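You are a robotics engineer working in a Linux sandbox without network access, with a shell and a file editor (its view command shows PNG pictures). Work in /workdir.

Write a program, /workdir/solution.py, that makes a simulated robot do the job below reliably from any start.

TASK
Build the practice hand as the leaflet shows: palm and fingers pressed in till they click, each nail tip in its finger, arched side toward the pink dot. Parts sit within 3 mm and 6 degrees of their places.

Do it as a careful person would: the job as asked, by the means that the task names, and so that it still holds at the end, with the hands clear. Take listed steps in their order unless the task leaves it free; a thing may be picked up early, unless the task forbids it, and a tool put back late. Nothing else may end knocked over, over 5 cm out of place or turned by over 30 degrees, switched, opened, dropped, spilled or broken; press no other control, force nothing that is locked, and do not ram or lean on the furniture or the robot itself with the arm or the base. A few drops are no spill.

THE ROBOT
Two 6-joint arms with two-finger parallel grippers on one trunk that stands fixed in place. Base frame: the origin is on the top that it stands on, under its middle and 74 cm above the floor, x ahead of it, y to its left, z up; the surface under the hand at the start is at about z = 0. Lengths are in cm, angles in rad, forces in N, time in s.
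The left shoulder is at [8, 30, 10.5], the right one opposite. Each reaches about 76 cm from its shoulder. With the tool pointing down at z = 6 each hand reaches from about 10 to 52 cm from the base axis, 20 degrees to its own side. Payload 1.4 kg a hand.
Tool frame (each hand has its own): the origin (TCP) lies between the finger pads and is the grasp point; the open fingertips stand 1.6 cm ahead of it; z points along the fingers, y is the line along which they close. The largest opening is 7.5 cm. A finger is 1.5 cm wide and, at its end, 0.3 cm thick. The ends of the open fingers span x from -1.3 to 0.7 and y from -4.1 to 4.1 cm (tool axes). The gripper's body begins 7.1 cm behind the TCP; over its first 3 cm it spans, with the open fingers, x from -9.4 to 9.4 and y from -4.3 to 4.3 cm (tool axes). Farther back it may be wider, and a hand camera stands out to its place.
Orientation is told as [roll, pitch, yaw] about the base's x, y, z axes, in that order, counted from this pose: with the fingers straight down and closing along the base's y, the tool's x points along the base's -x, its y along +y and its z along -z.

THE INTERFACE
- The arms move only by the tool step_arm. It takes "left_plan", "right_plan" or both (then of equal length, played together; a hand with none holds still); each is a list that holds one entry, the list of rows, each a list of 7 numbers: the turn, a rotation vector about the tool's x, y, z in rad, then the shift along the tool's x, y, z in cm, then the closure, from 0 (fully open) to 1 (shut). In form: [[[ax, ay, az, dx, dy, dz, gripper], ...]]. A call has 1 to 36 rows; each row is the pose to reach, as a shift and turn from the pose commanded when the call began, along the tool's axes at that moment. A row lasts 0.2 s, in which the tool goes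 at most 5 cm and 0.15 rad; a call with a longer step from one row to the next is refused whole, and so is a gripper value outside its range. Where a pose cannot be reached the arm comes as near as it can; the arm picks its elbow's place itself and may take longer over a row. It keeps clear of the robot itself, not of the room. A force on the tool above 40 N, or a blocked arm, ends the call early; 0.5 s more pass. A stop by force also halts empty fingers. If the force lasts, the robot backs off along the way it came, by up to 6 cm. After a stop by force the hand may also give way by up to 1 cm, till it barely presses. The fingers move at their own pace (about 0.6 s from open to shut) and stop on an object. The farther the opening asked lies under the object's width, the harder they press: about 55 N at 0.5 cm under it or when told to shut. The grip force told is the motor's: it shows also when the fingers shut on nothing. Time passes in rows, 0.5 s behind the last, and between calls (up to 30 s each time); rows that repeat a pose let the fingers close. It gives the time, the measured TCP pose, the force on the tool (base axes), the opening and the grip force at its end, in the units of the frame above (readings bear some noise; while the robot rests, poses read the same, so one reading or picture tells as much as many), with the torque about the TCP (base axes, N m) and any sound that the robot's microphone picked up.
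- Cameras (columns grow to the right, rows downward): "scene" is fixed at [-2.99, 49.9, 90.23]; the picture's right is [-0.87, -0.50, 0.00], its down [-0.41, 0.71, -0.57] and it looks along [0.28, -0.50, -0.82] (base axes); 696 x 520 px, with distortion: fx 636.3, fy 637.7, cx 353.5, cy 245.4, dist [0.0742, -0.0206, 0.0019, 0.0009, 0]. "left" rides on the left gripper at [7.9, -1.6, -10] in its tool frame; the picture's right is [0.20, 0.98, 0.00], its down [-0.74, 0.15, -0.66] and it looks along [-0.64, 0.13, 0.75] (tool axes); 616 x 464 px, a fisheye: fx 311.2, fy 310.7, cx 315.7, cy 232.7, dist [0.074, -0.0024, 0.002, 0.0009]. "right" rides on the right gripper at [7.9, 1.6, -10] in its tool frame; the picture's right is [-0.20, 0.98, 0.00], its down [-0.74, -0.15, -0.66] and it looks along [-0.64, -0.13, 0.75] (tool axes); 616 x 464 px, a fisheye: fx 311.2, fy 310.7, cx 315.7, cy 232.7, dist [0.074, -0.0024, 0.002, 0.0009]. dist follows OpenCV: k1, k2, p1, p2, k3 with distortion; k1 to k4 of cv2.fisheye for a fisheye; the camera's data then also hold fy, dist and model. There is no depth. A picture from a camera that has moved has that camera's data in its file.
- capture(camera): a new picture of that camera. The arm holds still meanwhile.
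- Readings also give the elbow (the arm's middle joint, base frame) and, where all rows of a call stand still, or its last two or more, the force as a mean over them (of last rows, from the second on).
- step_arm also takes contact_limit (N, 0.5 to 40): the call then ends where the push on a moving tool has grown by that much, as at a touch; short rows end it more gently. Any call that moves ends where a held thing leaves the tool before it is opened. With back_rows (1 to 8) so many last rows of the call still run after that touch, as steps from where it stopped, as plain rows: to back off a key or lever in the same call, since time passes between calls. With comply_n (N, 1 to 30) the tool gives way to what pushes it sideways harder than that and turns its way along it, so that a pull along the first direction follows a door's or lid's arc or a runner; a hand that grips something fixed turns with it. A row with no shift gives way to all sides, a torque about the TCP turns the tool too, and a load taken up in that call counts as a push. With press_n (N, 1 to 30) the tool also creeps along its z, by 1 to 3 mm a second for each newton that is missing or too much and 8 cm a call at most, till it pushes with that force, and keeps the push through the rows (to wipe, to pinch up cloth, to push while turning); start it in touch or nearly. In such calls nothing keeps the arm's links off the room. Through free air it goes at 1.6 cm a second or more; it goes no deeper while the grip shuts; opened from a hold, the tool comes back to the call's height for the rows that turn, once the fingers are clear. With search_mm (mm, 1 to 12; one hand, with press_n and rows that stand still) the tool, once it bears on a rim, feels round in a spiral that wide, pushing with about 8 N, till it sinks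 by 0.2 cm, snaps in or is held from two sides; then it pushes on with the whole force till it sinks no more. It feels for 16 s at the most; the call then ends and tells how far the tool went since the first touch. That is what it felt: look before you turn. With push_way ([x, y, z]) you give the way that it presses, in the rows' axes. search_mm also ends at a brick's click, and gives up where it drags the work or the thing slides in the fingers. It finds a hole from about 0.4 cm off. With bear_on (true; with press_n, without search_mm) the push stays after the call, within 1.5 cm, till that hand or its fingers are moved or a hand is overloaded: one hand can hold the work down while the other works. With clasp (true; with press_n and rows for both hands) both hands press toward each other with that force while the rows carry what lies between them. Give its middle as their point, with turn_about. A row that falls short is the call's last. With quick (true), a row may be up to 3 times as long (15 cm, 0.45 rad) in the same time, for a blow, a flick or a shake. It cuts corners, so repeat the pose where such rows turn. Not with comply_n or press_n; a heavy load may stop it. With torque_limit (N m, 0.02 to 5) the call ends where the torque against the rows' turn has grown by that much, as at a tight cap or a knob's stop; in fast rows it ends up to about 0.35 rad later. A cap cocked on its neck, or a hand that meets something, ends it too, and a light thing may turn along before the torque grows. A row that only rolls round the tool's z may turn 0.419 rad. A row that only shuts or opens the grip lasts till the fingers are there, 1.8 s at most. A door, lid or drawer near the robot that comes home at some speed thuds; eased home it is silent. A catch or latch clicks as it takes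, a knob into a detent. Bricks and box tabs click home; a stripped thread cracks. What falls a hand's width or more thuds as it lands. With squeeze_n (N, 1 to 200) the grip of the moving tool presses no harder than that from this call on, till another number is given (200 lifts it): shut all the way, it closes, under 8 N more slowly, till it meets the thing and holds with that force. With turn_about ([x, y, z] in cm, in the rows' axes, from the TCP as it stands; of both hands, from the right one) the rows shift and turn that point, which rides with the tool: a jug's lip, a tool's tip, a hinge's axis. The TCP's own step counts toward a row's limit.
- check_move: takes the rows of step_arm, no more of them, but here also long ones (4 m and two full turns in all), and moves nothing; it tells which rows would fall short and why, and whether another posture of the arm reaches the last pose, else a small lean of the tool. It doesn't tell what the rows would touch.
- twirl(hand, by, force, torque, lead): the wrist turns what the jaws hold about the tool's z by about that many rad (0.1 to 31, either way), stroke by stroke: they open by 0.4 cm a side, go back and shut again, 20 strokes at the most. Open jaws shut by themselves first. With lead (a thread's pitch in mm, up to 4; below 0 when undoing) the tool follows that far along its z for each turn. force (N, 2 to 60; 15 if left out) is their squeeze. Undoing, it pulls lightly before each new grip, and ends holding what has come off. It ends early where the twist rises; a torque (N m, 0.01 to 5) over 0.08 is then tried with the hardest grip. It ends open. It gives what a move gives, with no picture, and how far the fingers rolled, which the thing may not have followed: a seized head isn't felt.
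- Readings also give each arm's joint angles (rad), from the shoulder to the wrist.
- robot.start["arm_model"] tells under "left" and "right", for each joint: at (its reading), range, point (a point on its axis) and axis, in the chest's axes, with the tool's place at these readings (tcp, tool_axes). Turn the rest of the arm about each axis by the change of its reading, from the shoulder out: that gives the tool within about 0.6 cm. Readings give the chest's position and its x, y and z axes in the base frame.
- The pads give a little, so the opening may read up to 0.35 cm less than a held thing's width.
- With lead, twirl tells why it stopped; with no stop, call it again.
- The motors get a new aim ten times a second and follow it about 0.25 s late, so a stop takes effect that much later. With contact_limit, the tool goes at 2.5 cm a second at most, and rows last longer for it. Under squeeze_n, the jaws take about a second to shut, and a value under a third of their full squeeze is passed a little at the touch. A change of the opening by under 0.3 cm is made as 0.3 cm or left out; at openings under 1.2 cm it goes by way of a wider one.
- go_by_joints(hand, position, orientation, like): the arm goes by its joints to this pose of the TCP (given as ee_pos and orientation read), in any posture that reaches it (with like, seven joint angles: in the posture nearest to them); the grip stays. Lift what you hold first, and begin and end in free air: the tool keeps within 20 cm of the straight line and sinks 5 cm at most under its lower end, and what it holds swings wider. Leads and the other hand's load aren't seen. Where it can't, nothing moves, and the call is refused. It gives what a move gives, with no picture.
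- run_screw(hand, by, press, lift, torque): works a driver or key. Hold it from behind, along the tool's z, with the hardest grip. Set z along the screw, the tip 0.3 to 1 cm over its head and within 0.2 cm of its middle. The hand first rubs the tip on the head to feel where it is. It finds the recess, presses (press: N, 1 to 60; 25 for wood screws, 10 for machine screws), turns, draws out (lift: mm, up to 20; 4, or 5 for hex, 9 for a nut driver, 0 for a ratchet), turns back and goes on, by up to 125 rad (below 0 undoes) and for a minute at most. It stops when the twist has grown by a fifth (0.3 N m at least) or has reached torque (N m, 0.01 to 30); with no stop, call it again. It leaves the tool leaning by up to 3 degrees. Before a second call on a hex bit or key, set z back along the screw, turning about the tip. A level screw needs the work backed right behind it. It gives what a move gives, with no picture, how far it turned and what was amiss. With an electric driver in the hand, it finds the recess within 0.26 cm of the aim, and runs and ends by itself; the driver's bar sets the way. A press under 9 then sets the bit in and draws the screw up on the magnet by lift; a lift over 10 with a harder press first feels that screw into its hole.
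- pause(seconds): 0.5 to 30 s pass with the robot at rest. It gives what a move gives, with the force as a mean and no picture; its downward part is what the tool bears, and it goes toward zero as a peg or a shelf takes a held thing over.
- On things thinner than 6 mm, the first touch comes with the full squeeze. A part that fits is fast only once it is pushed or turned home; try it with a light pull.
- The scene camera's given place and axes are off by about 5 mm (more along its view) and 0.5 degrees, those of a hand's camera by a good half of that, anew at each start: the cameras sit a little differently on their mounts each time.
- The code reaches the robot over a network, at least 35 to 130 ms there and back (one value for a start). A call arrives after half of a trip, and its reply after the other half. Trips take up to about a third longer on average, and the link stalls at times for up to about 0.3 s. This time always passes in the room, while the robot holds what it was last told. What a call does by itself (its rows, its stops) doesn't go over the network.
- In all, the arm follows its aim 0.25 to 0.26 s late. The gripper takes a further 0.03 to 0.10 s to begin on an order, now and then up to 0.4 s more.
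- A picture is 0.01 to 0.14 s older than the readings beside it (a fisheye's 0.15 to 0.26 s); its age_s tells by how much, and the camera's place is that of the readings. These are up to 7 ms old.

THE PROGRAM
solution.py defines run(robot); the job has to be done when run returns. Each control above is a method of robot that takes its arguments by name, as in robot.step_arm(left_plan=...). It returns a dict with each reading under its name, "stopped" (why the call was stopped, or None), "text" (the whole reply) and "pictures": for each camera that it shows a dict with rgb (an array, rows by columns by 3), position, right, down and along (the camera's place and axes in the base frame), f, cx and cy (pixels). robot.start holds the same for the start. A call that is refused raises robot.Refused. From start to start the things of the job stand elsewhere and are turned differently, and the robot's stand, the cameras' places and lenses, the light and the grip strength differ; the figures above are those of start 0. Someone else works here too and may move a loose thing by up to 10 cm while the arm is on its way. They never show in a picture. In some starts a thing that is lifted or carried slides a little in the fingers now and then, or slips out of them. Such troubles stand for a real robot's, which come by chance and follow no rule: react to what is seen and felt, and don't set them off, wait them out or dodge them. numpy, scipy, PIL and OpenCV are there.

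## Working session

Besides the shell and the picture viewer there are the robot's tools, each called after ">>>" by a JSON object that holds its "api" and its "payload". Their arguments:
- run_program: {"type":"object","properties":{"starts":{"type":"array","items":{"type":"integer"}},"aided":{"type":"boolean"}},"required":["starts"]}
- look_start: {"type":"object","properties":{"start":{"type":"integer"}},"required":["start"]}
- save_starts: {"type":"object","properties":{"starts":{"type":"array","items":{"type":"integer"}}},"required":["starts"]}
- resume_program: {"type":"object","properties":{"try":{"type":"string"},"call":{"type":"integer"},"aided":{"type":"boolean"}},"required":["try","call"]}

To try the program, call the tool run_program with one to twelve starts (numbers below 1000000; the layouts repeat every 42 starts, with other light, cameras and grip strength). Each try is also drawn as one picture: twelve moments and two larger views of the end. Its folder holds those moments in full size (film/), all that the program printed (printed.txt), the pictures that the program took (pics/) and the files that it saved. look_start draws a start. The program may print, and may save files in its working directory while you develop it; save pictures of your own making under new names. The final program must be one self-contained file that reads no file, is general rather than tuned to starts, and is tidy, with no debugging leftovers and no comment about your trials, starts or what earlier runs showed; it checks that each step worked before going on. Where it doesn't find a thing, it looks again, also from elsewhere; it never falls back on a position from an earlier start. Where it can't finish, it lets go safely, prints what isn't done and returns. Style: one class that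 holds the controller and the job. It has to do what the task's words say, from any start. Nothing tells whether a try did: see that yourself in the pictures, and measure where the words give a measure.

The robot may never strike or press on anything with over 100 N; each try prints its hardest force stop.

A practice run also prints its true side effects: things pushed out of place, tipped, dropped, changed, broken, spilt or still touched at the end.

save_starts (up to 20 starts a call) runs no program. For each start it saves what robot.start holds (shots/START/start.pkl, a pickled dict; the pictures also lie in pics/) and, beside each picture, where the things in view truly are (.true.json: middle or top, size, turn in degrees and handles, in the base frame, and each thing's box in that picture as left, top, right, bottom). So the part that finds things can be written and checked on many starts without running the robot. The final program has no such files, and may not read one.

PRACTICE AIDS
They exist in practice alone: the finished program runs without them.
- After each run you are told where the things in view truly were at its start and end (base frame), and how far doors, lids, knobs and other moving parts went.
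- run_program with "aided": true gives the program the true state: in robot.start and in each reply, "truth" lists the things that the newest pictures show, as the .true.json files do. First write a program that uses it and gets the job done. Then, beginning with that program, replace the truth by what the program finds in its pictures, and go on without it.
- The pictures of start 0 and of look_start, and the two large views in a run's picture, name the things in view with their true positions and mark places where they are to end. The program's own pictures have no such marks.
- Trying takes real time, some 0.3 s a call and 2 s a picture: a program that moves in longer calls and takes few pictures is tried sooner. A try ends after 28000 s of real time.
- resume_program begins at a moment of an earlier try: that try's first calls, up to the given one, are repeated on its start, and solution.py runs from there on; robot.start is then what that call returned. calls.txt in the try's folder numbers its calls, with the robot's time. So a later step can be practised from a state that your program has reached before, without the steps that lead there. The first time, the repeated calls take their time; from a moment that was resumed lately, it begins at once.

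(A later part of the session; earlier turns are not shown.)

>>> {"api": "run_program", "payload": {"starts": [86,87,90,92,93,94,96,99,100,101,102,104], "aided": true}}

```text
start 86: the program ran to its end; ended at 769 s after 357 calls; force stops 0; side effects: none; picture: runs/034_start86/film.png
truly, at the start (base frame, cm): wrist cuff middle [30.5, 12.2, 0.5], turned -114.0 degrees; wrist piece middle [30.5, 23.8, 1.5], turned 114.0 degrees; yellow nail tip middle [23.6, -16.5, 2.2], turned -92.0 degrees; purple nail tip middle [23.1, -30.1, 2.2], turned -92.0 degrees; teal nail tip middle [23.5, -19.9, 2.2], turned -92.0 degrees; blue nail tip middle [23.3, -26.7, 2.2], turned -92.0 degrees; red nail tip middle [23.4, -23.3, 2.2], turned -92.0 degrees; palm middle [10.3, 15.5, 1.7], turned -6.0 degrees; long finger middle [45.3, -23.1, 5.3], turned -85.0 degrees; medium finger middle [44.3, -10.5, 4.8], turned -85.0 degrees; medium finger middle [45.0, -18.9, 4.8], turned -85.0 degrees; short finger middle [47.2, 3.3, 0.9], turned 84.0 degrees; thumb middle [34.4, -42.9, 0.9], turned 104.0 degrees; finger rack middle [44.7, -14.7, 0.9], turned -85.0 degrees; practice hand leaflet middle [60.3, -30.6, 13.3], turned -89.0 degrees; tip rack middle [23.4, -23.3, 0.7], turned -92.0 degrees
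truly, at the end (base frame, cm): wrist cuff middle [31.0, 0.0, 1.9], turned -91.0 degrees; wrist piece middle [31.0, 0.0, 3.9], turned 90.0 degrees; purple nail tip middle [23.1, -30.1, 2.2], turned -92.0 degrees; blue nail tip middle [23.3, -26.7, 2.2], turned -92.0 degrees; palm middle [10.3, 15.5, 1.7], turned -6.0 degrees; long finger middle [45.3, -23.1, 5.3], turned -85.0 degrees; short finger middle [47.2, 3.3, 0.9], turned 84.0 degrees; thumb middle [34.4, -42.9, 0.9], turned 104.0 degrees; tip rack middle [23.4, -23.3, 0.7], turned -92.0 degrees; practice hand leaflet middle [60.3, -30.6, 13.3], turned -89.0 degrees
palm: the jaws don't get to the palm
palm: the jaws don't get to the palm
palm: the right arm was stopped: None
palm: the left arm was stopped: None
palm: the jaws don't get to the palm
palm: the right arm was stopped: None
palm: the jaws don't get to the palm
palm: the jaws don't get to the palm
palm: the right arm was stopped: None
palm: the jaws don't get to the palm
palm: the jaws don't get to the palm
palm: the right arm was stopped: None
the palm couldn't be put in its place
Not done: palm, index finger, middle finger, ring finger, thumb, short finger, red nail, purple nail, yellow n
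== checkpoint wrist piece: call 163 t=317

start 87: the program ran to its end; ended at 2074 s after 1004 calls; force stops 1, the hardest at 302 N; side effects: none; picture: runs/034_start87/film.png
truly, at the start (base frame, cm): wrist cuff middle [22.5, 25.0, 0.5], turned 179.0 degrees; wrist piece middle [48.0, 8.5, 1.5], turned 176.0 degrees; yellow nail tip middle [30.5, -16.0, 2.2], turned -113.0 degrees; purple nail tip middle [25.3, -28.5, 2.2], turned -113.0 degrees; teal nail tip middle [29.2, -19.1, 2.2], turned -113.0 degrees; blue nail tip middle [26.6, -25.4, 2.2], turned -113.0 degrees; red nail tip middle [27.9, -22.2, 2.2], turned -113.0 degrees; palm middle [45.3, 30.4, 1.7], turned 107.0 degrees; long finger middle [43.1, -28.0, 5.3], turned -79.0 degrees; medium finger middle [40.7, -15.6, 4.8], turned -79.0 degrees; medium finger middle [42.3, -23.9, 4.8], turned -79.0 degrees; short finger middle [46.9, 4.0, 0.9], turned 70.0 degrees; thumb middle [34.7, 24.3, 0.9], turned -87.0 degrees; finger rack middle [41.5, -19.7, 0.9], turned -79.0 degrees; tip rack middle [27.9, -22.2, 0.7], turned -113.0 degrees; practice hand leaflet middle [60.5, -27.1, 13.3], turned -96.0 degrees
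truly, at the end (base frame, cm): wrist cuff middle [31.0, 5.0, 1.9], turned 92.0 degrees; wrist piece middle [31.0, 5.0, 3.9], turned 91.0 degrees; yellow nail tip middle [30.7, 6.1, 21.1], turned -92.0 degrees; purple nail tip middle [30.7, 8.3, 20.0], turned -92.0 degrees; teal nail tip middle [30.7, 3.9, 20.0], turned -90.0 degrees; red nail tip middle [30.7, 12.1, 14.7], turned -89.0 degrees; palm middle [31.0, 6.3, 9.4], turned -90.0 degrees; long finger middle [31.0, 6.1, 16.9], turned -90.0 degrees; medium finger middle [31.0, 8.3, 16.4], turned -92.0 degrees; medium finger middle [31.0, 3.9, 16.4], turned -90.0 degrees; short finger middle [31.0, 1.7, 15.6], turned -90.0 degrees; thumb middle [31.0, 11.5, 11.8], turned -90.0 degrees; finger rack middle [41.6, -19.7, 0.9], turned -79.0 degrees; practice hand leaflet middle [60.5, -27.1, 13.3], turned -96.0 degrees
blue nail: the jaws didn't close on the blue nail
blue nail: the jaws didn't close on the blue nail
blue nail: the jaws didn't close on the blue nail
blue nail: the blue nail wasn't found
blue nail: the blue nail wasn't found
blue nail: the blue nail wasn't found
the blue nail couldn't be put in its place
Not done: blue nail
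== checkpoint teal nail: call 711 t=1456

start 90: the program ran to its end; ended at 1986 s after 928 calls; force stops 0; side effects: none; picture: runs/034_start90/film.png
truly, at the start (base frame, cm): wrist cuff middle [24.4, -1.1, 0.5], turned 25.0 degrees; wrist piece middle [21.0, 32.6, 1.5], turned 61.0 degrees; yellow nail tip middle [25.1, -14.4, 2.2], turned -84.0 degrees; purple nail tip middle [26.6, -27.9, 2.2], turned -84.0 degrees; teal nail tip middle [25.4, -17.7, 2.2], turned -84.0 degrees; blue nail tip middle [26.2, -24.5, 2.2], turned -84.0 degrees; red nail tip middle [25.8, -21.1, 2.2], turned -84.0 degrees; palm middle [49.4, 29.5, 1.7], turned 114.0 degrees; long finger middle [41.5, -25.8, 5.3], turned -80.0 degrees; medium finger middle [39.1, -13.4, 4.8], turned -79.0 degrees; medium finger middle [40.7, -21.7, 4.8], turned -79.0 degrees; short finger middle [47.0, 9.5, 0.9], turned -94.0 degrees; thumb middle [51.1, -1.2, 0.9], turned 66.0 degrees; finger rack middle [39.9, -17.6, 0.9], turned -79.0 degrees; tip rack middle [25.8, -21.1, 0.7], turned -84.0 degrees; practice hand leaflet middle [60.9, -27.8, 13.3], turned -78.0 degrees
truly, at the end (base frame, cm): wrist cuff middle [36.0, 5.0, 1.9], turned 92.0 degrees; wrist piece middle [36.0, 5.0, 3.9], turned -89.0 degrees; yellow nail tip middle [35.7, 6.1, 21.1], turned -91.0 degrees; purple nail tip middle [35.7, 8.3, 20.0], turned -89.0 degrees; teal nail tip middle [35.7, 3.9, 20.0], turned -90.0 degrees; blue nail tip middle [35.7, 1.7, 18.5], turned -92.0 degrees; red nail tip middle [35.7, 12.1, 14.7], turned -91.0 degrees; palm middle [36.0, 6.3, 9.4], turned -90.0 degrees; long finger middle [36.0, 6.1, 16.9], turned -91.0 degrees; medium finger middle [36.0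, 8.3, 16.4], turned -91.0 degrees; medium finger middle [36.0, 3.9, 16.4], turned -90.0 degrees; short finger middle [36.0, 1.7, 15.6], turned -91.0 degrees; thumb middle [36.0, 11.5, 11.8], turned -90.0 degrees; tip rack middle [25.7, -21.4, 0.7], turned -84.0 degrees; practice hand leaflet middle [60.9, -27.8, 13.3], turned -78.0 degrees; finger rack middle [39.9, -17.6, 0.9], turned -79.0 degrees
The hand is built.
== checkpoint blue nail: call 910 t=1952

start 92: the program ran to its end; ended at 1158 s after 514 calls; force stops 0; side effects: none; picture: runs/034_start92/film.png
truly, at the start (base frame, cm): wrist cuff middle [29.5, 32.9, 0.5], turned 168.0 degrees; wrist piece middle [9.5, 14.3, 1.5], turned -92.0 degrees; yellow nail tip middle [21.4, -15.1, 2.2], turned -72.0 degrees; purple nail tip middle [25.5, -28.1, 2.2], turned -72.0 degrees; teal nail tip middle [22.4, -18.4, 2.2], turned -72.0 degrees; blue nail tip middle [24.5, -24.8, 2.2], turned -72.0 degrees; red nail tip middle [23.5, -21.6, 2.2], turned -72.0 degrees; palm middle [49.4, 19.7, 1.7], turned 39.0 degrees; long finger middle [51.2, -33.3, 5.3], turned -74.0 degrees; medium finger middle [47.7, -21.2, 4.8], turned -74.0 degrees; medium finger middle [50.1, -29.3, 4.8], turned -74.0 degrees; short finger middle [38.7, -27.1, 0.9], turned -55.0 degrees; thumb middle [48.9, 3.6, 0.9], turned -98.0 degrees; finger rack middle [48.9, -25.2, 0.9], turned -74.0 degrees; tip rack middle [23.5, -21.6, 0.7], turned -72.0 degrees; practice hand leaflet middle [67.4, -29.5, 13.3], turned -87.0 degrees
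truly, at the end (base frame, cm): wrist cuff middle [36.0, -5.0, 1.9], turned 91.0 degrees; wrist piece middle [36.0, -5.0, 3.9], turned -91.0 degrees; yellow nail tip middle [21.4, -15.1, 2.2], turned -72.0 degrees; purple nail tip middle [25.5, -28.1, 2.2], turned -72.0 degrees; teal nail tip middle [22.4, -18.4, 2.2], turned -72.0 degrees; blue nail tip middle [24.5, -24.8, 2.2], turned -72.0 degrees; red nail tip middle [23.5, -21.6, 2.2], turned -72.0 degrees; palm middle [51.4, 18.8, 4.0], turned -163.0 degrees; long finger middle [51.2, -33.3, 5.3], turned -74.0 degrees; medium finger middle [47.7, -21.2, 4.8], turned -74.0 degrees; medium finger middle [50.1, -29.3, 4.8], turned -74.0 degrees; short finger middle [38.7, -27.1, 0.9], turned -55.0 degrees; thumb middle [48.9, 3.6, 0.9], turned -98.0 degrees; tip rack middle [23.5, -21.6, 0.7], turned -72.0 degrees; finger rack middle [48.9, -25.2, 0.9], turned -74.0 degrees
wrist piece: the jaws don't get to the wrist piece
palm: the palm isn't where it was
palm: the palm slipped out of the left hand
palm: the palm wasn't found
palm: the palm wasn't found
palm: the palm wasn't found
the palm couldn't be put in its place
Not done: palm, index finger, middle finger, ring finger, thumb, short finger, red nail, purple nail, yellow n
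== checkpoint wrist piece: call 210 t=395

start 93: the program ran to its end; ended at 1486 s after 708 calls; force stops 1, the hardest at 40 N; side effects: ph tip red on the floor; picture: runs/034_start93/film.png
truly, at the start (base frame, cm): wrist cuff middle [9.1, -7.8, 0.5], turned 13.0 degrees; wrist piece middle [17.3, 12.2, 1.5], turned 130.0 degrees; yellow nail tip middle [19.3, -9.9, 2.2], turned -89.0 degrees; purple nail tip middle [19.7, -23.5, 2.2], turned -89.0 degrees; teal nail tip middle [19.4, -13.3, 2.2], turned -89.0 degrees; blue nail tip middle [19.6, -20.1, 2.2], turned -89.0 degrees; red nail tip middle [19.5, -16.7, 2.2], turned -89.0 degrees; palm middle [34.7, 23.6, 1.7], turned 171.0 degrees; long finger middle [29.1, -33.6, 5.3], turned -98.0 degrees; medium finger middle [30.8, -21.1, 4.8], turned -98.0 degrees; medium finger middle [29.7, -29.5, 4.8], turned -98.0 degrees; short finger middle [2.5, -16.3, 0.9], turned -107.0 degrees; thumb middle [36.8, 4.1, 0.9], turned -177.0 degrees; practice hand leaflet middle [51.7, -31.3, 13.3], turned -76.0 degrees; finger rack middle [30.2, -25.3, 0.9], turned -98.0 degrees; tip rack middle [19.5, -16.7, 0.7], turned -89.0 degrees
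truly, at the end (base frame, cm): yellow nail tip middle [19.4, -9.9, 2.2], turned -89.0 degrees; purple nail tip middle [19.7, -23.5, 2.2], turned -89.0 degrees; teal nail tip middle [19.4, -13.3, 2.2], turned -89.0 degrees; blue nail tip middle [19.6, -20.1, 2.2], turned -89.0 degrees; long finger middle [26.1, 0.7, 16.9], turned -81.0 degrees; medium finger middle [26.5, -1.5, 16.4], turned -81.0 degrees; short finger middle [26.8, -3.7, 15.6], turned -76.0 degrees; practice hand leaflet middle [51.7, -31.3, 13.3], turned -76.0 degrees; finger rack middle [30.2, -25.3, 0.9], turned -98.0 degrees; tip rack middle [19.5, -16.7, 0.7], turned -89.0 degrees
red nail: the red nail doesn't show in the jaws
red nail: the red nail doesn't show in the jaws
red nail: the red nail doesn't show in the jaws
red nail: the jaws didn't close on the red nail
red nail: the jaws didn't close on the red nail
red nail: the jaws didn't close on the red nail
red nail: the jaws didn't close on the red nail
red nail: the jaws didn't close on the red nail
red nail: the red nail wasn't found
the red nail couldn't be put in its place
Not done: red nail, purple nail, yellow nail, teal nail, blue nail
== checkpoint short finger: call 479 t=930

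start 94: the program ran to its end; ended at 1618 s after 798 calls; force stops 0; side effects: none; picture: runs/034_start94/film.png
truly, at the start (base frame, cm): wrist cuff middle [24.3, 0.5, 0.5], turned 170.0 degrees; wrist piece middle [29.8, 19.2, 1.5], turned -89.0 degrees; yellow nail tip middle [32.4, -23.8, 2.2], turned -81.0 degrees; purple nail tip middle [34.5, -37.3, 2.2], turned -81.0 degrees; teal nail tip middle [32.9, -27.2, 2.2], turned -81.0 degrees; blue nail tip middle [34.0, -33.9, 2.2], turned -81.0 degrees; red nail tip middle [33.4, -30.6, 2.2], turned -81.0 degrees; palm middle [55.1, 16.0, 1.7], turned -37.0 degrees; long finger middle [48.8, -37.4, 5.3], turned -77.0 degrees; medium finger middle [45.9, -25.2, 4.8], turned -77.0 degrees; medium finger middle [47.9, -33.4, 4.8], turned -77.0 degrees; short finger middle [22.0, -19.0, 0.9], turned -98.0 degrees; thumb middle [44.9, -5.4, 0.9], turned -17.0 degrees; tip rack middle [33.4, -30.6, 0.7], turned -81.0 degrees; finger rack middle [46.9, -29.3, 0.9], turned -77.0 degrees; hand stand middle [36.0, -10.0, 3.8], turned -90.0 degrees
truly, at the end (base frame, cm): wrist cuff middle [36.0, -10.0, 1.9], turned 90.0 degrees; wrist piece middle [36.0, -10.0, 3.9], turned -90.0 degrees; yellow nail tip middle [35.7, -8.9, 21.1], turned -90.0 degrees; purple nail tip middle [35.7, -6.7, 20.0], turned -90.0 degrees; teal nail tip middle [35.7, -11.1, 20.0], turned -91.0 degrees; blue nail tip middle [35.7, -13.3, 18.5], turned -91.0 degrees; red nail tip middle [35.7, -2.9, 14.7], turned -86.0 degrees; palm middle [36.0, -8.7, 9.4], turned -90.0 degrees; long finger middle [36.0, -8.9, 16.9], turned -92.0 degrees; medium finger middle [36.0, -6.7, 16.4], turned -91.0 degrees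; medium finger middle [36.0, -11.1, 16.4], turned -91.0 degrees; short finger middle [36.0, -13.3, 15.6], turned -89.0 degrees; thumb middle [36.0, -3.4, 11.8], turned -88.0 degrees; tip rack middle [33.5, -30.4, 0.7], turned -81.0 degrees; finger rack middle [46.9, -29.3, 0.9], turned -77.0 degrees
The hand is built.
== checkpoint blue nail: call 780 t=1572

start 96: the program ran to its end; ended at 1435 s after 711 calls; force stops 0; side effects: none; picture: runs/034_start96/film.png
truly, at the start (base frame, cm): wrist cuff middle [49.0, 11.0, 0.5], turned 153.0 degrees; wrist piece middle [36.5, 18.9, 1.5], turned 90.0 degrees; purple nail tip middle [22.5, -16.5, 2.2], turned -55.0 degrees; palm middle [21.2, 27.7, 1.7], turned -179.0 degrees; long finger middle [44.5, -24.0, 5.3], turned -86.0 degrees; medium finger middle [43.5, -11.4, 4.8], turned -86.0 degrees; medium finger middle [44.2, -19.8, 4.8], turned -86.0 degrees; short finger middle [33.5, -14.6, 0.9], turned -134.0 degrees; thumb middle [23.8, 7.4, 0.9], turned 175.0 degrees; finger rack middle [43.9, -15.6, 0.9], turned -86.0 degrees; practice hand leaflet middle [61.3, -28.6, 13.3], turned -94.0 degrees; hand stand middle [36.0, 5.0, 3.8], turned -90.0 degrees; tip rack middle [18.6, -10.9, 0.7], turned -55.0 degrees
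truly, at the end (base frame, cm): wrist cuff middle [36.0, 5.0, 1.9], turned 91.0 degrees; wrist piece middle [36.0, 5.0, 3.9], turned 90.0 degrees; yellow nail tip middle [35.7, 6.1, 21.1], turned -92.0 degrees; purple nail tip middle [35.7, 8.3, 20.0], turned -91.0 degrees; teal nail tip middle [35.7, 3.9, 20.0], turned -88.0 degrees; blue nail tip middle [35.7, 1.7, 18.5], turned -90.0 degrees; red nail tip middle [35.6, 12.1, 14.7], turned -88.0 degrees; palm middle [36.0, 6.3, 9.4], turned -89.0 degrees; long finger middle [36.0, 6.1, 16.9], turned -89.0 degrees; medium finger middle [36.0, 8.3, 16.4], turned -91.0 degrees; medium finger middle [36.0, 3.9, 16.4], turned -89.0 degrees; short finger middle [36.0, 1.7, 15.6], turned -90.0 degrees; thumb middle [35.9, 11.5, 11.8], turned -89.0 degrees; practice hand leaflet middle [61.3, -28.6, 13.3], turned -94.0 degrees; finger rack middle [43.7, -15.6, 0.9], turned -86.0 degrees
short finger: the jaws didn't close on the short finger
The hand is built.
== checkpoint blue nail: call 693 t=1399

start 99: the program ran to its end; ended at 1474 s after 754 calls; force stops 0; side effects: none; picture: runs/034_start99/film.png
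truly, at the start (base frame, cm): wrist cuff middle [28.3, 30.0, 0.5], turned -157.0 degrees; wrist piece middle [23.1, 12.9, 1.5], turned -176.0 degrees; yellow nail tip middle [30.9, -0.6, 2.2], turned -90.0 degrees; purple nail tip middle [31.0, -14.2, 2.2], turned -90.0 degrees; teal nail tip middle [30.9, -4.0, 2.2], turned -90.0 degrees; blue nail tip middle [31.0, -10.8, 2.2], turned -90.0 degrees; red nail tip middle [31.0, -7.4, 2.2], turned -90.0 degrees; palm middle [40.8, 46.0, 1.7], turned -144.0 degrees; long finger middle [43.7, -17.4, 5.3], turned -70.0 degrees; medium finger middle [39.4, -5.5, 4.8], turned -70.0 degrees; medium finger middle [42.3, -13.4, 4.8], turned -70.0 degrees; short finger middle [20.4, 4.0, 0.9], turned 94.0 degrees; thumb middle [25.3, -22.0, 0.9], turned 77.0 degrees; hand stand middle [36.0, 15.0, 3.8], turned -90.0 degrees; finger rack middle [40.8, -9.5, 0.9], turned -70.0 degrees; practice hand leaflet middle [62.6, -19.7, 13.3], turned -77.0 degrees
truly, at the end (base frame, cm): wrist cuff middle [36.0, 15.0, 1.9], turned 90.0 degrees; wrist piece middle [36.0, 15.0, 3.9], turned 91.0 degrees; yellow nail tip middle [35.7, 16.1, 21.1], turned -90.0 degrees; purple nail tip middle [35.6, 18.3, 20.0], turned -90.0 degrees; teal nail tip middle [35.7, 13.9, 20.0], turned -89.0 degrees; blue nail tip middle [35.7, 11.7, 18.5], turned -84.0 degrees; red nail tip middle [35.6, 22.1, 14.7], turned -87.0 degrees; palm middle [36.0, 16.3, 9.4], turned -90.0 degrees; long finger middle [36.0, 16.1, 16.9], turned -90.0 degrees; medium finger middle [36.0, 18.3, 16.4], turned -89.0 degrees; medium finger middle [36.0, 13.9, 16.4], turned -90.0 degrees; short finger middle [36.0, 11.7, 15.6], turned -85.0 degrees; thumb middle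 [36.0, 21.5, 11.8], turned -90.0 degrees; hand stand middle [36.0, 15.0, 3.8], turned -90.0 degrees
teal nail: the teal nail doesn't go into its place
The hand is built.
== checkpoint blue nail: call 736 t=1430

start 100: the program ran to its end; ended at 1429 s after 742 calls; force stops 0; side effects: none; picture: runs/034_start100/film.png
truly, at the start (base frame, cm): wrist cuff middle [22.7, 21.3, 0.5], turned 14.0 degrees; wrist piece middle [33.2, 34.9, 1.5], turned -65.0 degrees; yellow nail tip middle [21.1, 8.5, 2.2], turned -76.0 degrees; purple nail tip middle [24.5, -4.6, 2.2], turned -76.0 degrees; teal nail tip middle [22.0, 5.2, 2.2], turned -76.0 degrees; blue nail tip middle [23.7, -1.3, 2.2], turned -76.0 degrees; red nail tip middle [22.8, 1.9, 2.2], turned -76.0 degrees; palm middle [44.9, 29.9, 1.7], turned -78.0 degrees; long finger middle [45.6, -12.4, 5.3], turned -69.0 degrees; medium finger middle [41.1, -0.6, 4.8], turned -69.0 degrees; medium finger middle [44.1, -8.5, 4.8], turned -69.0 degrees; short finger middle [45.9, -24.5, 0.9], turned 118.0 degrees; thumb middle [24.4, -16.0, 0.9], turned 97.0 degrees; hand stand middle [36.0, 15.0, 3.8], turned -90.0 degrees; finger rack middle [42.6, -4.5, 0.9], turned -69.0 degrees; tip rack middle [22.8, 1.9, 0.7], turned -76.0 degrees
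truly, at the end (base frame, cm): wrist cuff middle [36.0, 15.0, 1.9], turned -89.0 degrees; wrist piece middle [36.0, 15.0, 3.9], turned -90.0 degrees; yellow nail tip middle [35.7, 16.1, 21.1], turned -92.0 degrees; purple nail tip middle [35.7, 18.3, 20.0], turned -88.0 degrees; teal nail tip middle [35.7, 13.9, 20.0], turned -90.0 degrees; blue nail tip middle [35.6, 11.7, 18.5], turned -89.0 degrees; red nail tip middle [35.7, 22.1, 14.7], turned -88.0 degrees; palm middle [36.0, 16.3, 9.4], turned -90.0 degrees; long finger middle [36.0, 16.1, 16.9], turned -90.0 degrees; medium finger middle [36.0, 18.3, 16.4], turned -88.0 degrees; medium finger middle [36.0, 13.9, 16.4], turned -90.0 degrees; short finger middle [36.0, 11.7, 15.6], turned -90.0 degrees; thumb middle [36.0, 21.5, 11.8], turned -89.0 degrees
palm: no room for the right arm
The hand is built.
== checkpoint blue nail: call 724 t=1392

start 101: the program ran to its end; ended at 1632 s after 810 calls; force stops 0; side effects: none; picture: runs/034_start101/film.png
truly, at the start (base frame, cm): wrist cuff middle [21.7, -1.9, 0.5], turned 23.0 degrees; wrist piece middle [24.8, 19.9, 1.5], turned 150.0 degrees; palm middle [53.1, 5.0, 1.7], turned -77.0 degrees; long finger middle [48.0, -33.4, 5.3], turned -79.0 degrees; medium finger middle [45.5, -21.0, 4.8], turned -79.0 degrees; medium finger middle [47.1, -29.3, 4.8], turned -79.0 degrees; short finger middle [46.2, -45.6, 0.9], turned 68.0 degrees; thumb middle [24.0, -31.6, 0.9], turned -77.0 degrees; finger rack middle [46.3, -25.2, 0.9], turned -79.0 degrees; hand stand middle [36.0, -5.0, 3.8], turned -90.0 degrees; tip rack middle [16.9, -17.7, 0.7], turned -77.0 degrees; practice hand leaflet middle [68.9, -27.1, 13.3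], turned -96.0 degrees
truly, at the end (base frame, cm): wrist cuff middle [36.0, -5.0, 1.9], turned 89.0 degrees; wrist piece middle [36.0, -4.9, 3.9], turned -90.0 degrees; yellow nail tip middle [35.7, -3.9, 21.1], turned -89.0 degrees; purple nail tip middle [35.7, -1.7, 20.0], turned -90.0 degrees; teal nail tip middle [35.7, -6.1, 20.0], turned -94.0 degrees; blue nail tip middle [35.6, -8.2, 18.5], turned -92.0 degrees; red nail tip middle [35.7, 2.1, 14.7], turned -90.0 degrees; palm middle [36.0, -3.7, 9.4], turned -91.0 degrees; long finger middle [36.0, -3.9, 16.9], turned -91.0 degrees; medium finger middle [36.0, -1.7, 16.4], turned -91.0 degrees; medium finger middle [36.0, -6.1, 16.4], turned -91.0 degrees; short finger middle [35.9, -8.3, 15.6], turned -91.0 degrees; thumb middle [36.0, 1.6, 11.8], turned -90.0 degrees; finger rack middle [45.1, -24.5, 0.9], turned -79.0 degrees; tip rack middle [16.2, -17.5, 0.7], turned -76.0 degrees
palm: the palm slipped out of the left hand
The hand is built.
== checkpoint blue nail: call 790 t=1581

start 102: the program ran to its end; ended at 1799 s after 857 calls; force stops 0; side effects: none; picture: runs/034_start102/film.png
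truly, at the start (base frame, cm): wrist cuff middle [43.2, 8.2, 0.5], turned 86.0 degrees; wrist piece middle [54.4, 4.9, 1.5], turned -1.0 degrees; yellow nail tip middle [30.0, -16.2, 2.2], turned -86.0 degrees; purple nail tip middle [31.0, -29.7, 2.2], turned -86.0 degrees; teal nail tip middle [30.3, -19.6, 2.2], turned -86.0 degrees; blue nail tip middle [30.8, -26.3, 2.2], turned -86.0 degrees; red nail tip middle [30.5, -22.9, 2.2], turned -86.0 degrees; palm middle [29.5, 25.7, 1.7], turned -106.0 degrees; long finger middle [44.1, -38.6, 5.3], turned -68.0 degrees; medium finger middle [39.5, -26.9, 4.8], turned -68.0 degrees; medium finger middle [42.6, -34.7, 4.8], turned -68.0 degrees; short finger middle [17.2, -10.2, 0.9], turned -28.0 degrees; thumb middle [23.7, 5.3, 0.9], turned -115.0 degrees; finger rack middle [41.0, -30.8, 0.9], turned -68.0 degrees; tip rack middle [30.5, -22.9, 0.7], turned -86.0 degrees; practice hand leaflet middle [61.2, -36.0, 13.3], turned -86.0 degrees
truly, at the end (base frame, cm): wrist cuff middle [36.0, -5.0, 1.9], turned 91.0 degrees; wrist piece middle [36.0, -5.0, 3.9], turned -89.0 degrees; yellow nail tip middle [35.7, -3.8, 21.1], turned -92.0 degrees; purple nail tip middle [35.6, -1.6, 20.0], turned -96.0 degrees; teal nail tip middle [35.7, -6.1, 20.0], turned -92.0 degrees; blue nail tip middle [35.7, -8.3, 18.5], turned -88.0 degrees; red nail tip middle [35.7, 2.1, 14.7], turned -90.0 degrees; palm middle [36.0, -3.7, 9.4], turned -89.0 degrees; long finger middle [36.0, -3.9, 16.9], turned -90.0 degrees; medium finger middle [36.0, -1.7, 16.4], turned -91.0 degrees; medium finger middle [36.0, -6.1, 16.4], turned -90.0 degrees; short finger middle [36.1, -8.3, 15.6], turned -89.0 degrees; thumb middle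 [36.0, 1.6, 11.8], turned -90.0 degrees; finger rack middle [41.6, -30.7, 0.9], turned -68.0 degrees; tip rack middle [31.1, -22.6, 0.7], turned -87.0 degrees; practice hand leaflet middle [61.2, -36.0, 13.3], turned -86.0 degrees
palm: the palm slipped out of the left hand
The hand is built.
== checkpoint blue nail: call 837 t=1751

start 104: the program ran to its end; ended at 1769 s after 859 calls; force stops 0; side effects: none; picture: runs/034_start104/film.png
truly, at the start (base frame, cm): wrist cuff middle [53.2, 9.3, 0.5], turned -69.0 degrees; wrist piece middle [38.4, 8.2, 1.5], turned 105.0 degrees; yellow nail tip middle [26.7, -23.2, 2.2], turned -100.0 degrees; purple nail tip middle [24.3, -36.5, 2.2], turned -100.0 degrees; teal nail tip middle [26.1, -26.5, 2.2], turned -100.0 degrees; blue nail tip middle [24.9, -33.2, 2.2], turned -100.0 degrees; red nail tip middle [25.5, -29.9, 2.2], turned -100.0 degrees; palm middle [13.2, -15.7, 1.7], turned -44.0 degrees; long finger middle [34.8, -36.0, 5.3], turned -108.0 degrees; medium finger middle [38.6, -24.0, 4.8], turned -108.0 degrees; medium finger middle [36.0, -32.0, 4.8], turned -108.0 degrees; short finger middle [45.0, -31.4, 0.9], turned -177.0 degrees; thumb middle [37.7, -44.9, 0.9], turned 83.0 degrees; finger rack middle [37.3, -28.0, 0.9], turned -108.0 degrees; tip rack middle [25.5, -29.9, 0.7], turned -100.0 degrees; practice hand leaflet middle [62.0, -32.3, 13.3], turned -84.0 degrees
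truly, at the end (base frame, cm): wrist cuff middle [30.9, -5.0, 1.9], turned -89.0 degrees; wrist piece middle [30.9, -4.9, 3.9], turned 92.0 degrees; yellow nail tip middle [30.6, -3.9, 21.1], turned -89.0 degrees; purple nail tip middle [30.6, -1.7, 20.0], turned -91.0 degrees; teal nail tip middle [30.7, -6.1, 20.0], turned -90.0 degrees; blue nail tip middle [30.7, -8.2, 18.5], turned -91.0 degrees; red nail tip middle [30.5, 2.1, 14.7], turned -90.0 degrees; palm middle [30.9, -3.7, 9.4], turned -89.0 degrees; long finger middle [30.9, -3.9, 16.9], turned -89.0 degrees; medium finger middle [30.9, -1.7, 16.4], turned -90.0 degrees; medium finger middle [31.0, -6.1, 16.4], turned -89.0 degrees; short finger middle [31.0, -8.3, 15.6], turned -90.0 degrees; thumb middle [30.8, 1.6, 11.8], turned -89.0 degrees; tip rack middle [25.8, -30.0, 0.7], turned -99.0 degrees; finger rack middle [37.4, -28.0, 0.9], turned -107.0 degrees; practice hand leaflet middle [62.0, -32.3, 13.3], turned -84.0 degrees
palm: the palm slipped out of the right hand
The hand is built.
== checkpoint blue nail: call 839 t=1721
```

```bash
cd /workdir; ls dev; wc -l dev/p*.py; ls runs | tail -15
```

```text
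__pycache__
a1.py
a2.py
bl.sh
blind.py
build.py
c1.py
c2.py
c3.py
cams.pkl
col.py
ctl.py
dev.py
e.py
e1.py
e2.py
e3.py
ed.py
expl.py
f1.py
f2.py
g1.py
g2.py
k0.py
kin.py
kin_old.py
leaf.py
lg.py
lib.py
lp.sh
m_fing.py
m_palm.py
m_palm2.py
m_rest.py
mock.py
models.py
n1.py
n2.py
nl.py
nz.py
p10_geometry.py
p20_shapes.py
p22_space.py
p25_parts.py
p30_vision.py
p35_search.py
p50_control.py
p55_look.py
p57_find.py
p60_plan.py
p70_hands.py
p80_job.py
palm.pkl
pk.py
qs.py
r1.py
rel.py
rl.py
roll.py
rs.py
s1.py
seg.sh
sf.py
sheet.py
short.pkl
sl.py
sol_v1.py
stands.json
t1.py
t2.py
t3.py
t_find.py
t_plan.py
thumb.pkl
truth.py
v1.py
v2.py
v3.py
v4.py
vis.py
vs.py
vt.py
vz.py
w1.py
whole.py
why.py
x_collide.py
yw.py
   235 dev/p10_geometry.py
    86 dev/p20_shapes.py
   148 dev/p22_space.py
   183 dev/p25_parts.py
   202 dev/p30_vision.py
    70 dev/p35_search.py
   421 dev/p50_control.py
   139 dev/p55_look.py
   203 dev/p57_find.py
   219 dev/p60_plan.py
   309 dev/p70_hands.py
    76 dev/p80_job.py
    13 dev/pk.py
  2304 total
033_start47
033_start49
033_start55
034_start100
034_start101
034_start102
034_start104
034_start86
034_start87
034_start90
034_start92
034_start93
034_start94
034_start96
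034_start99
```

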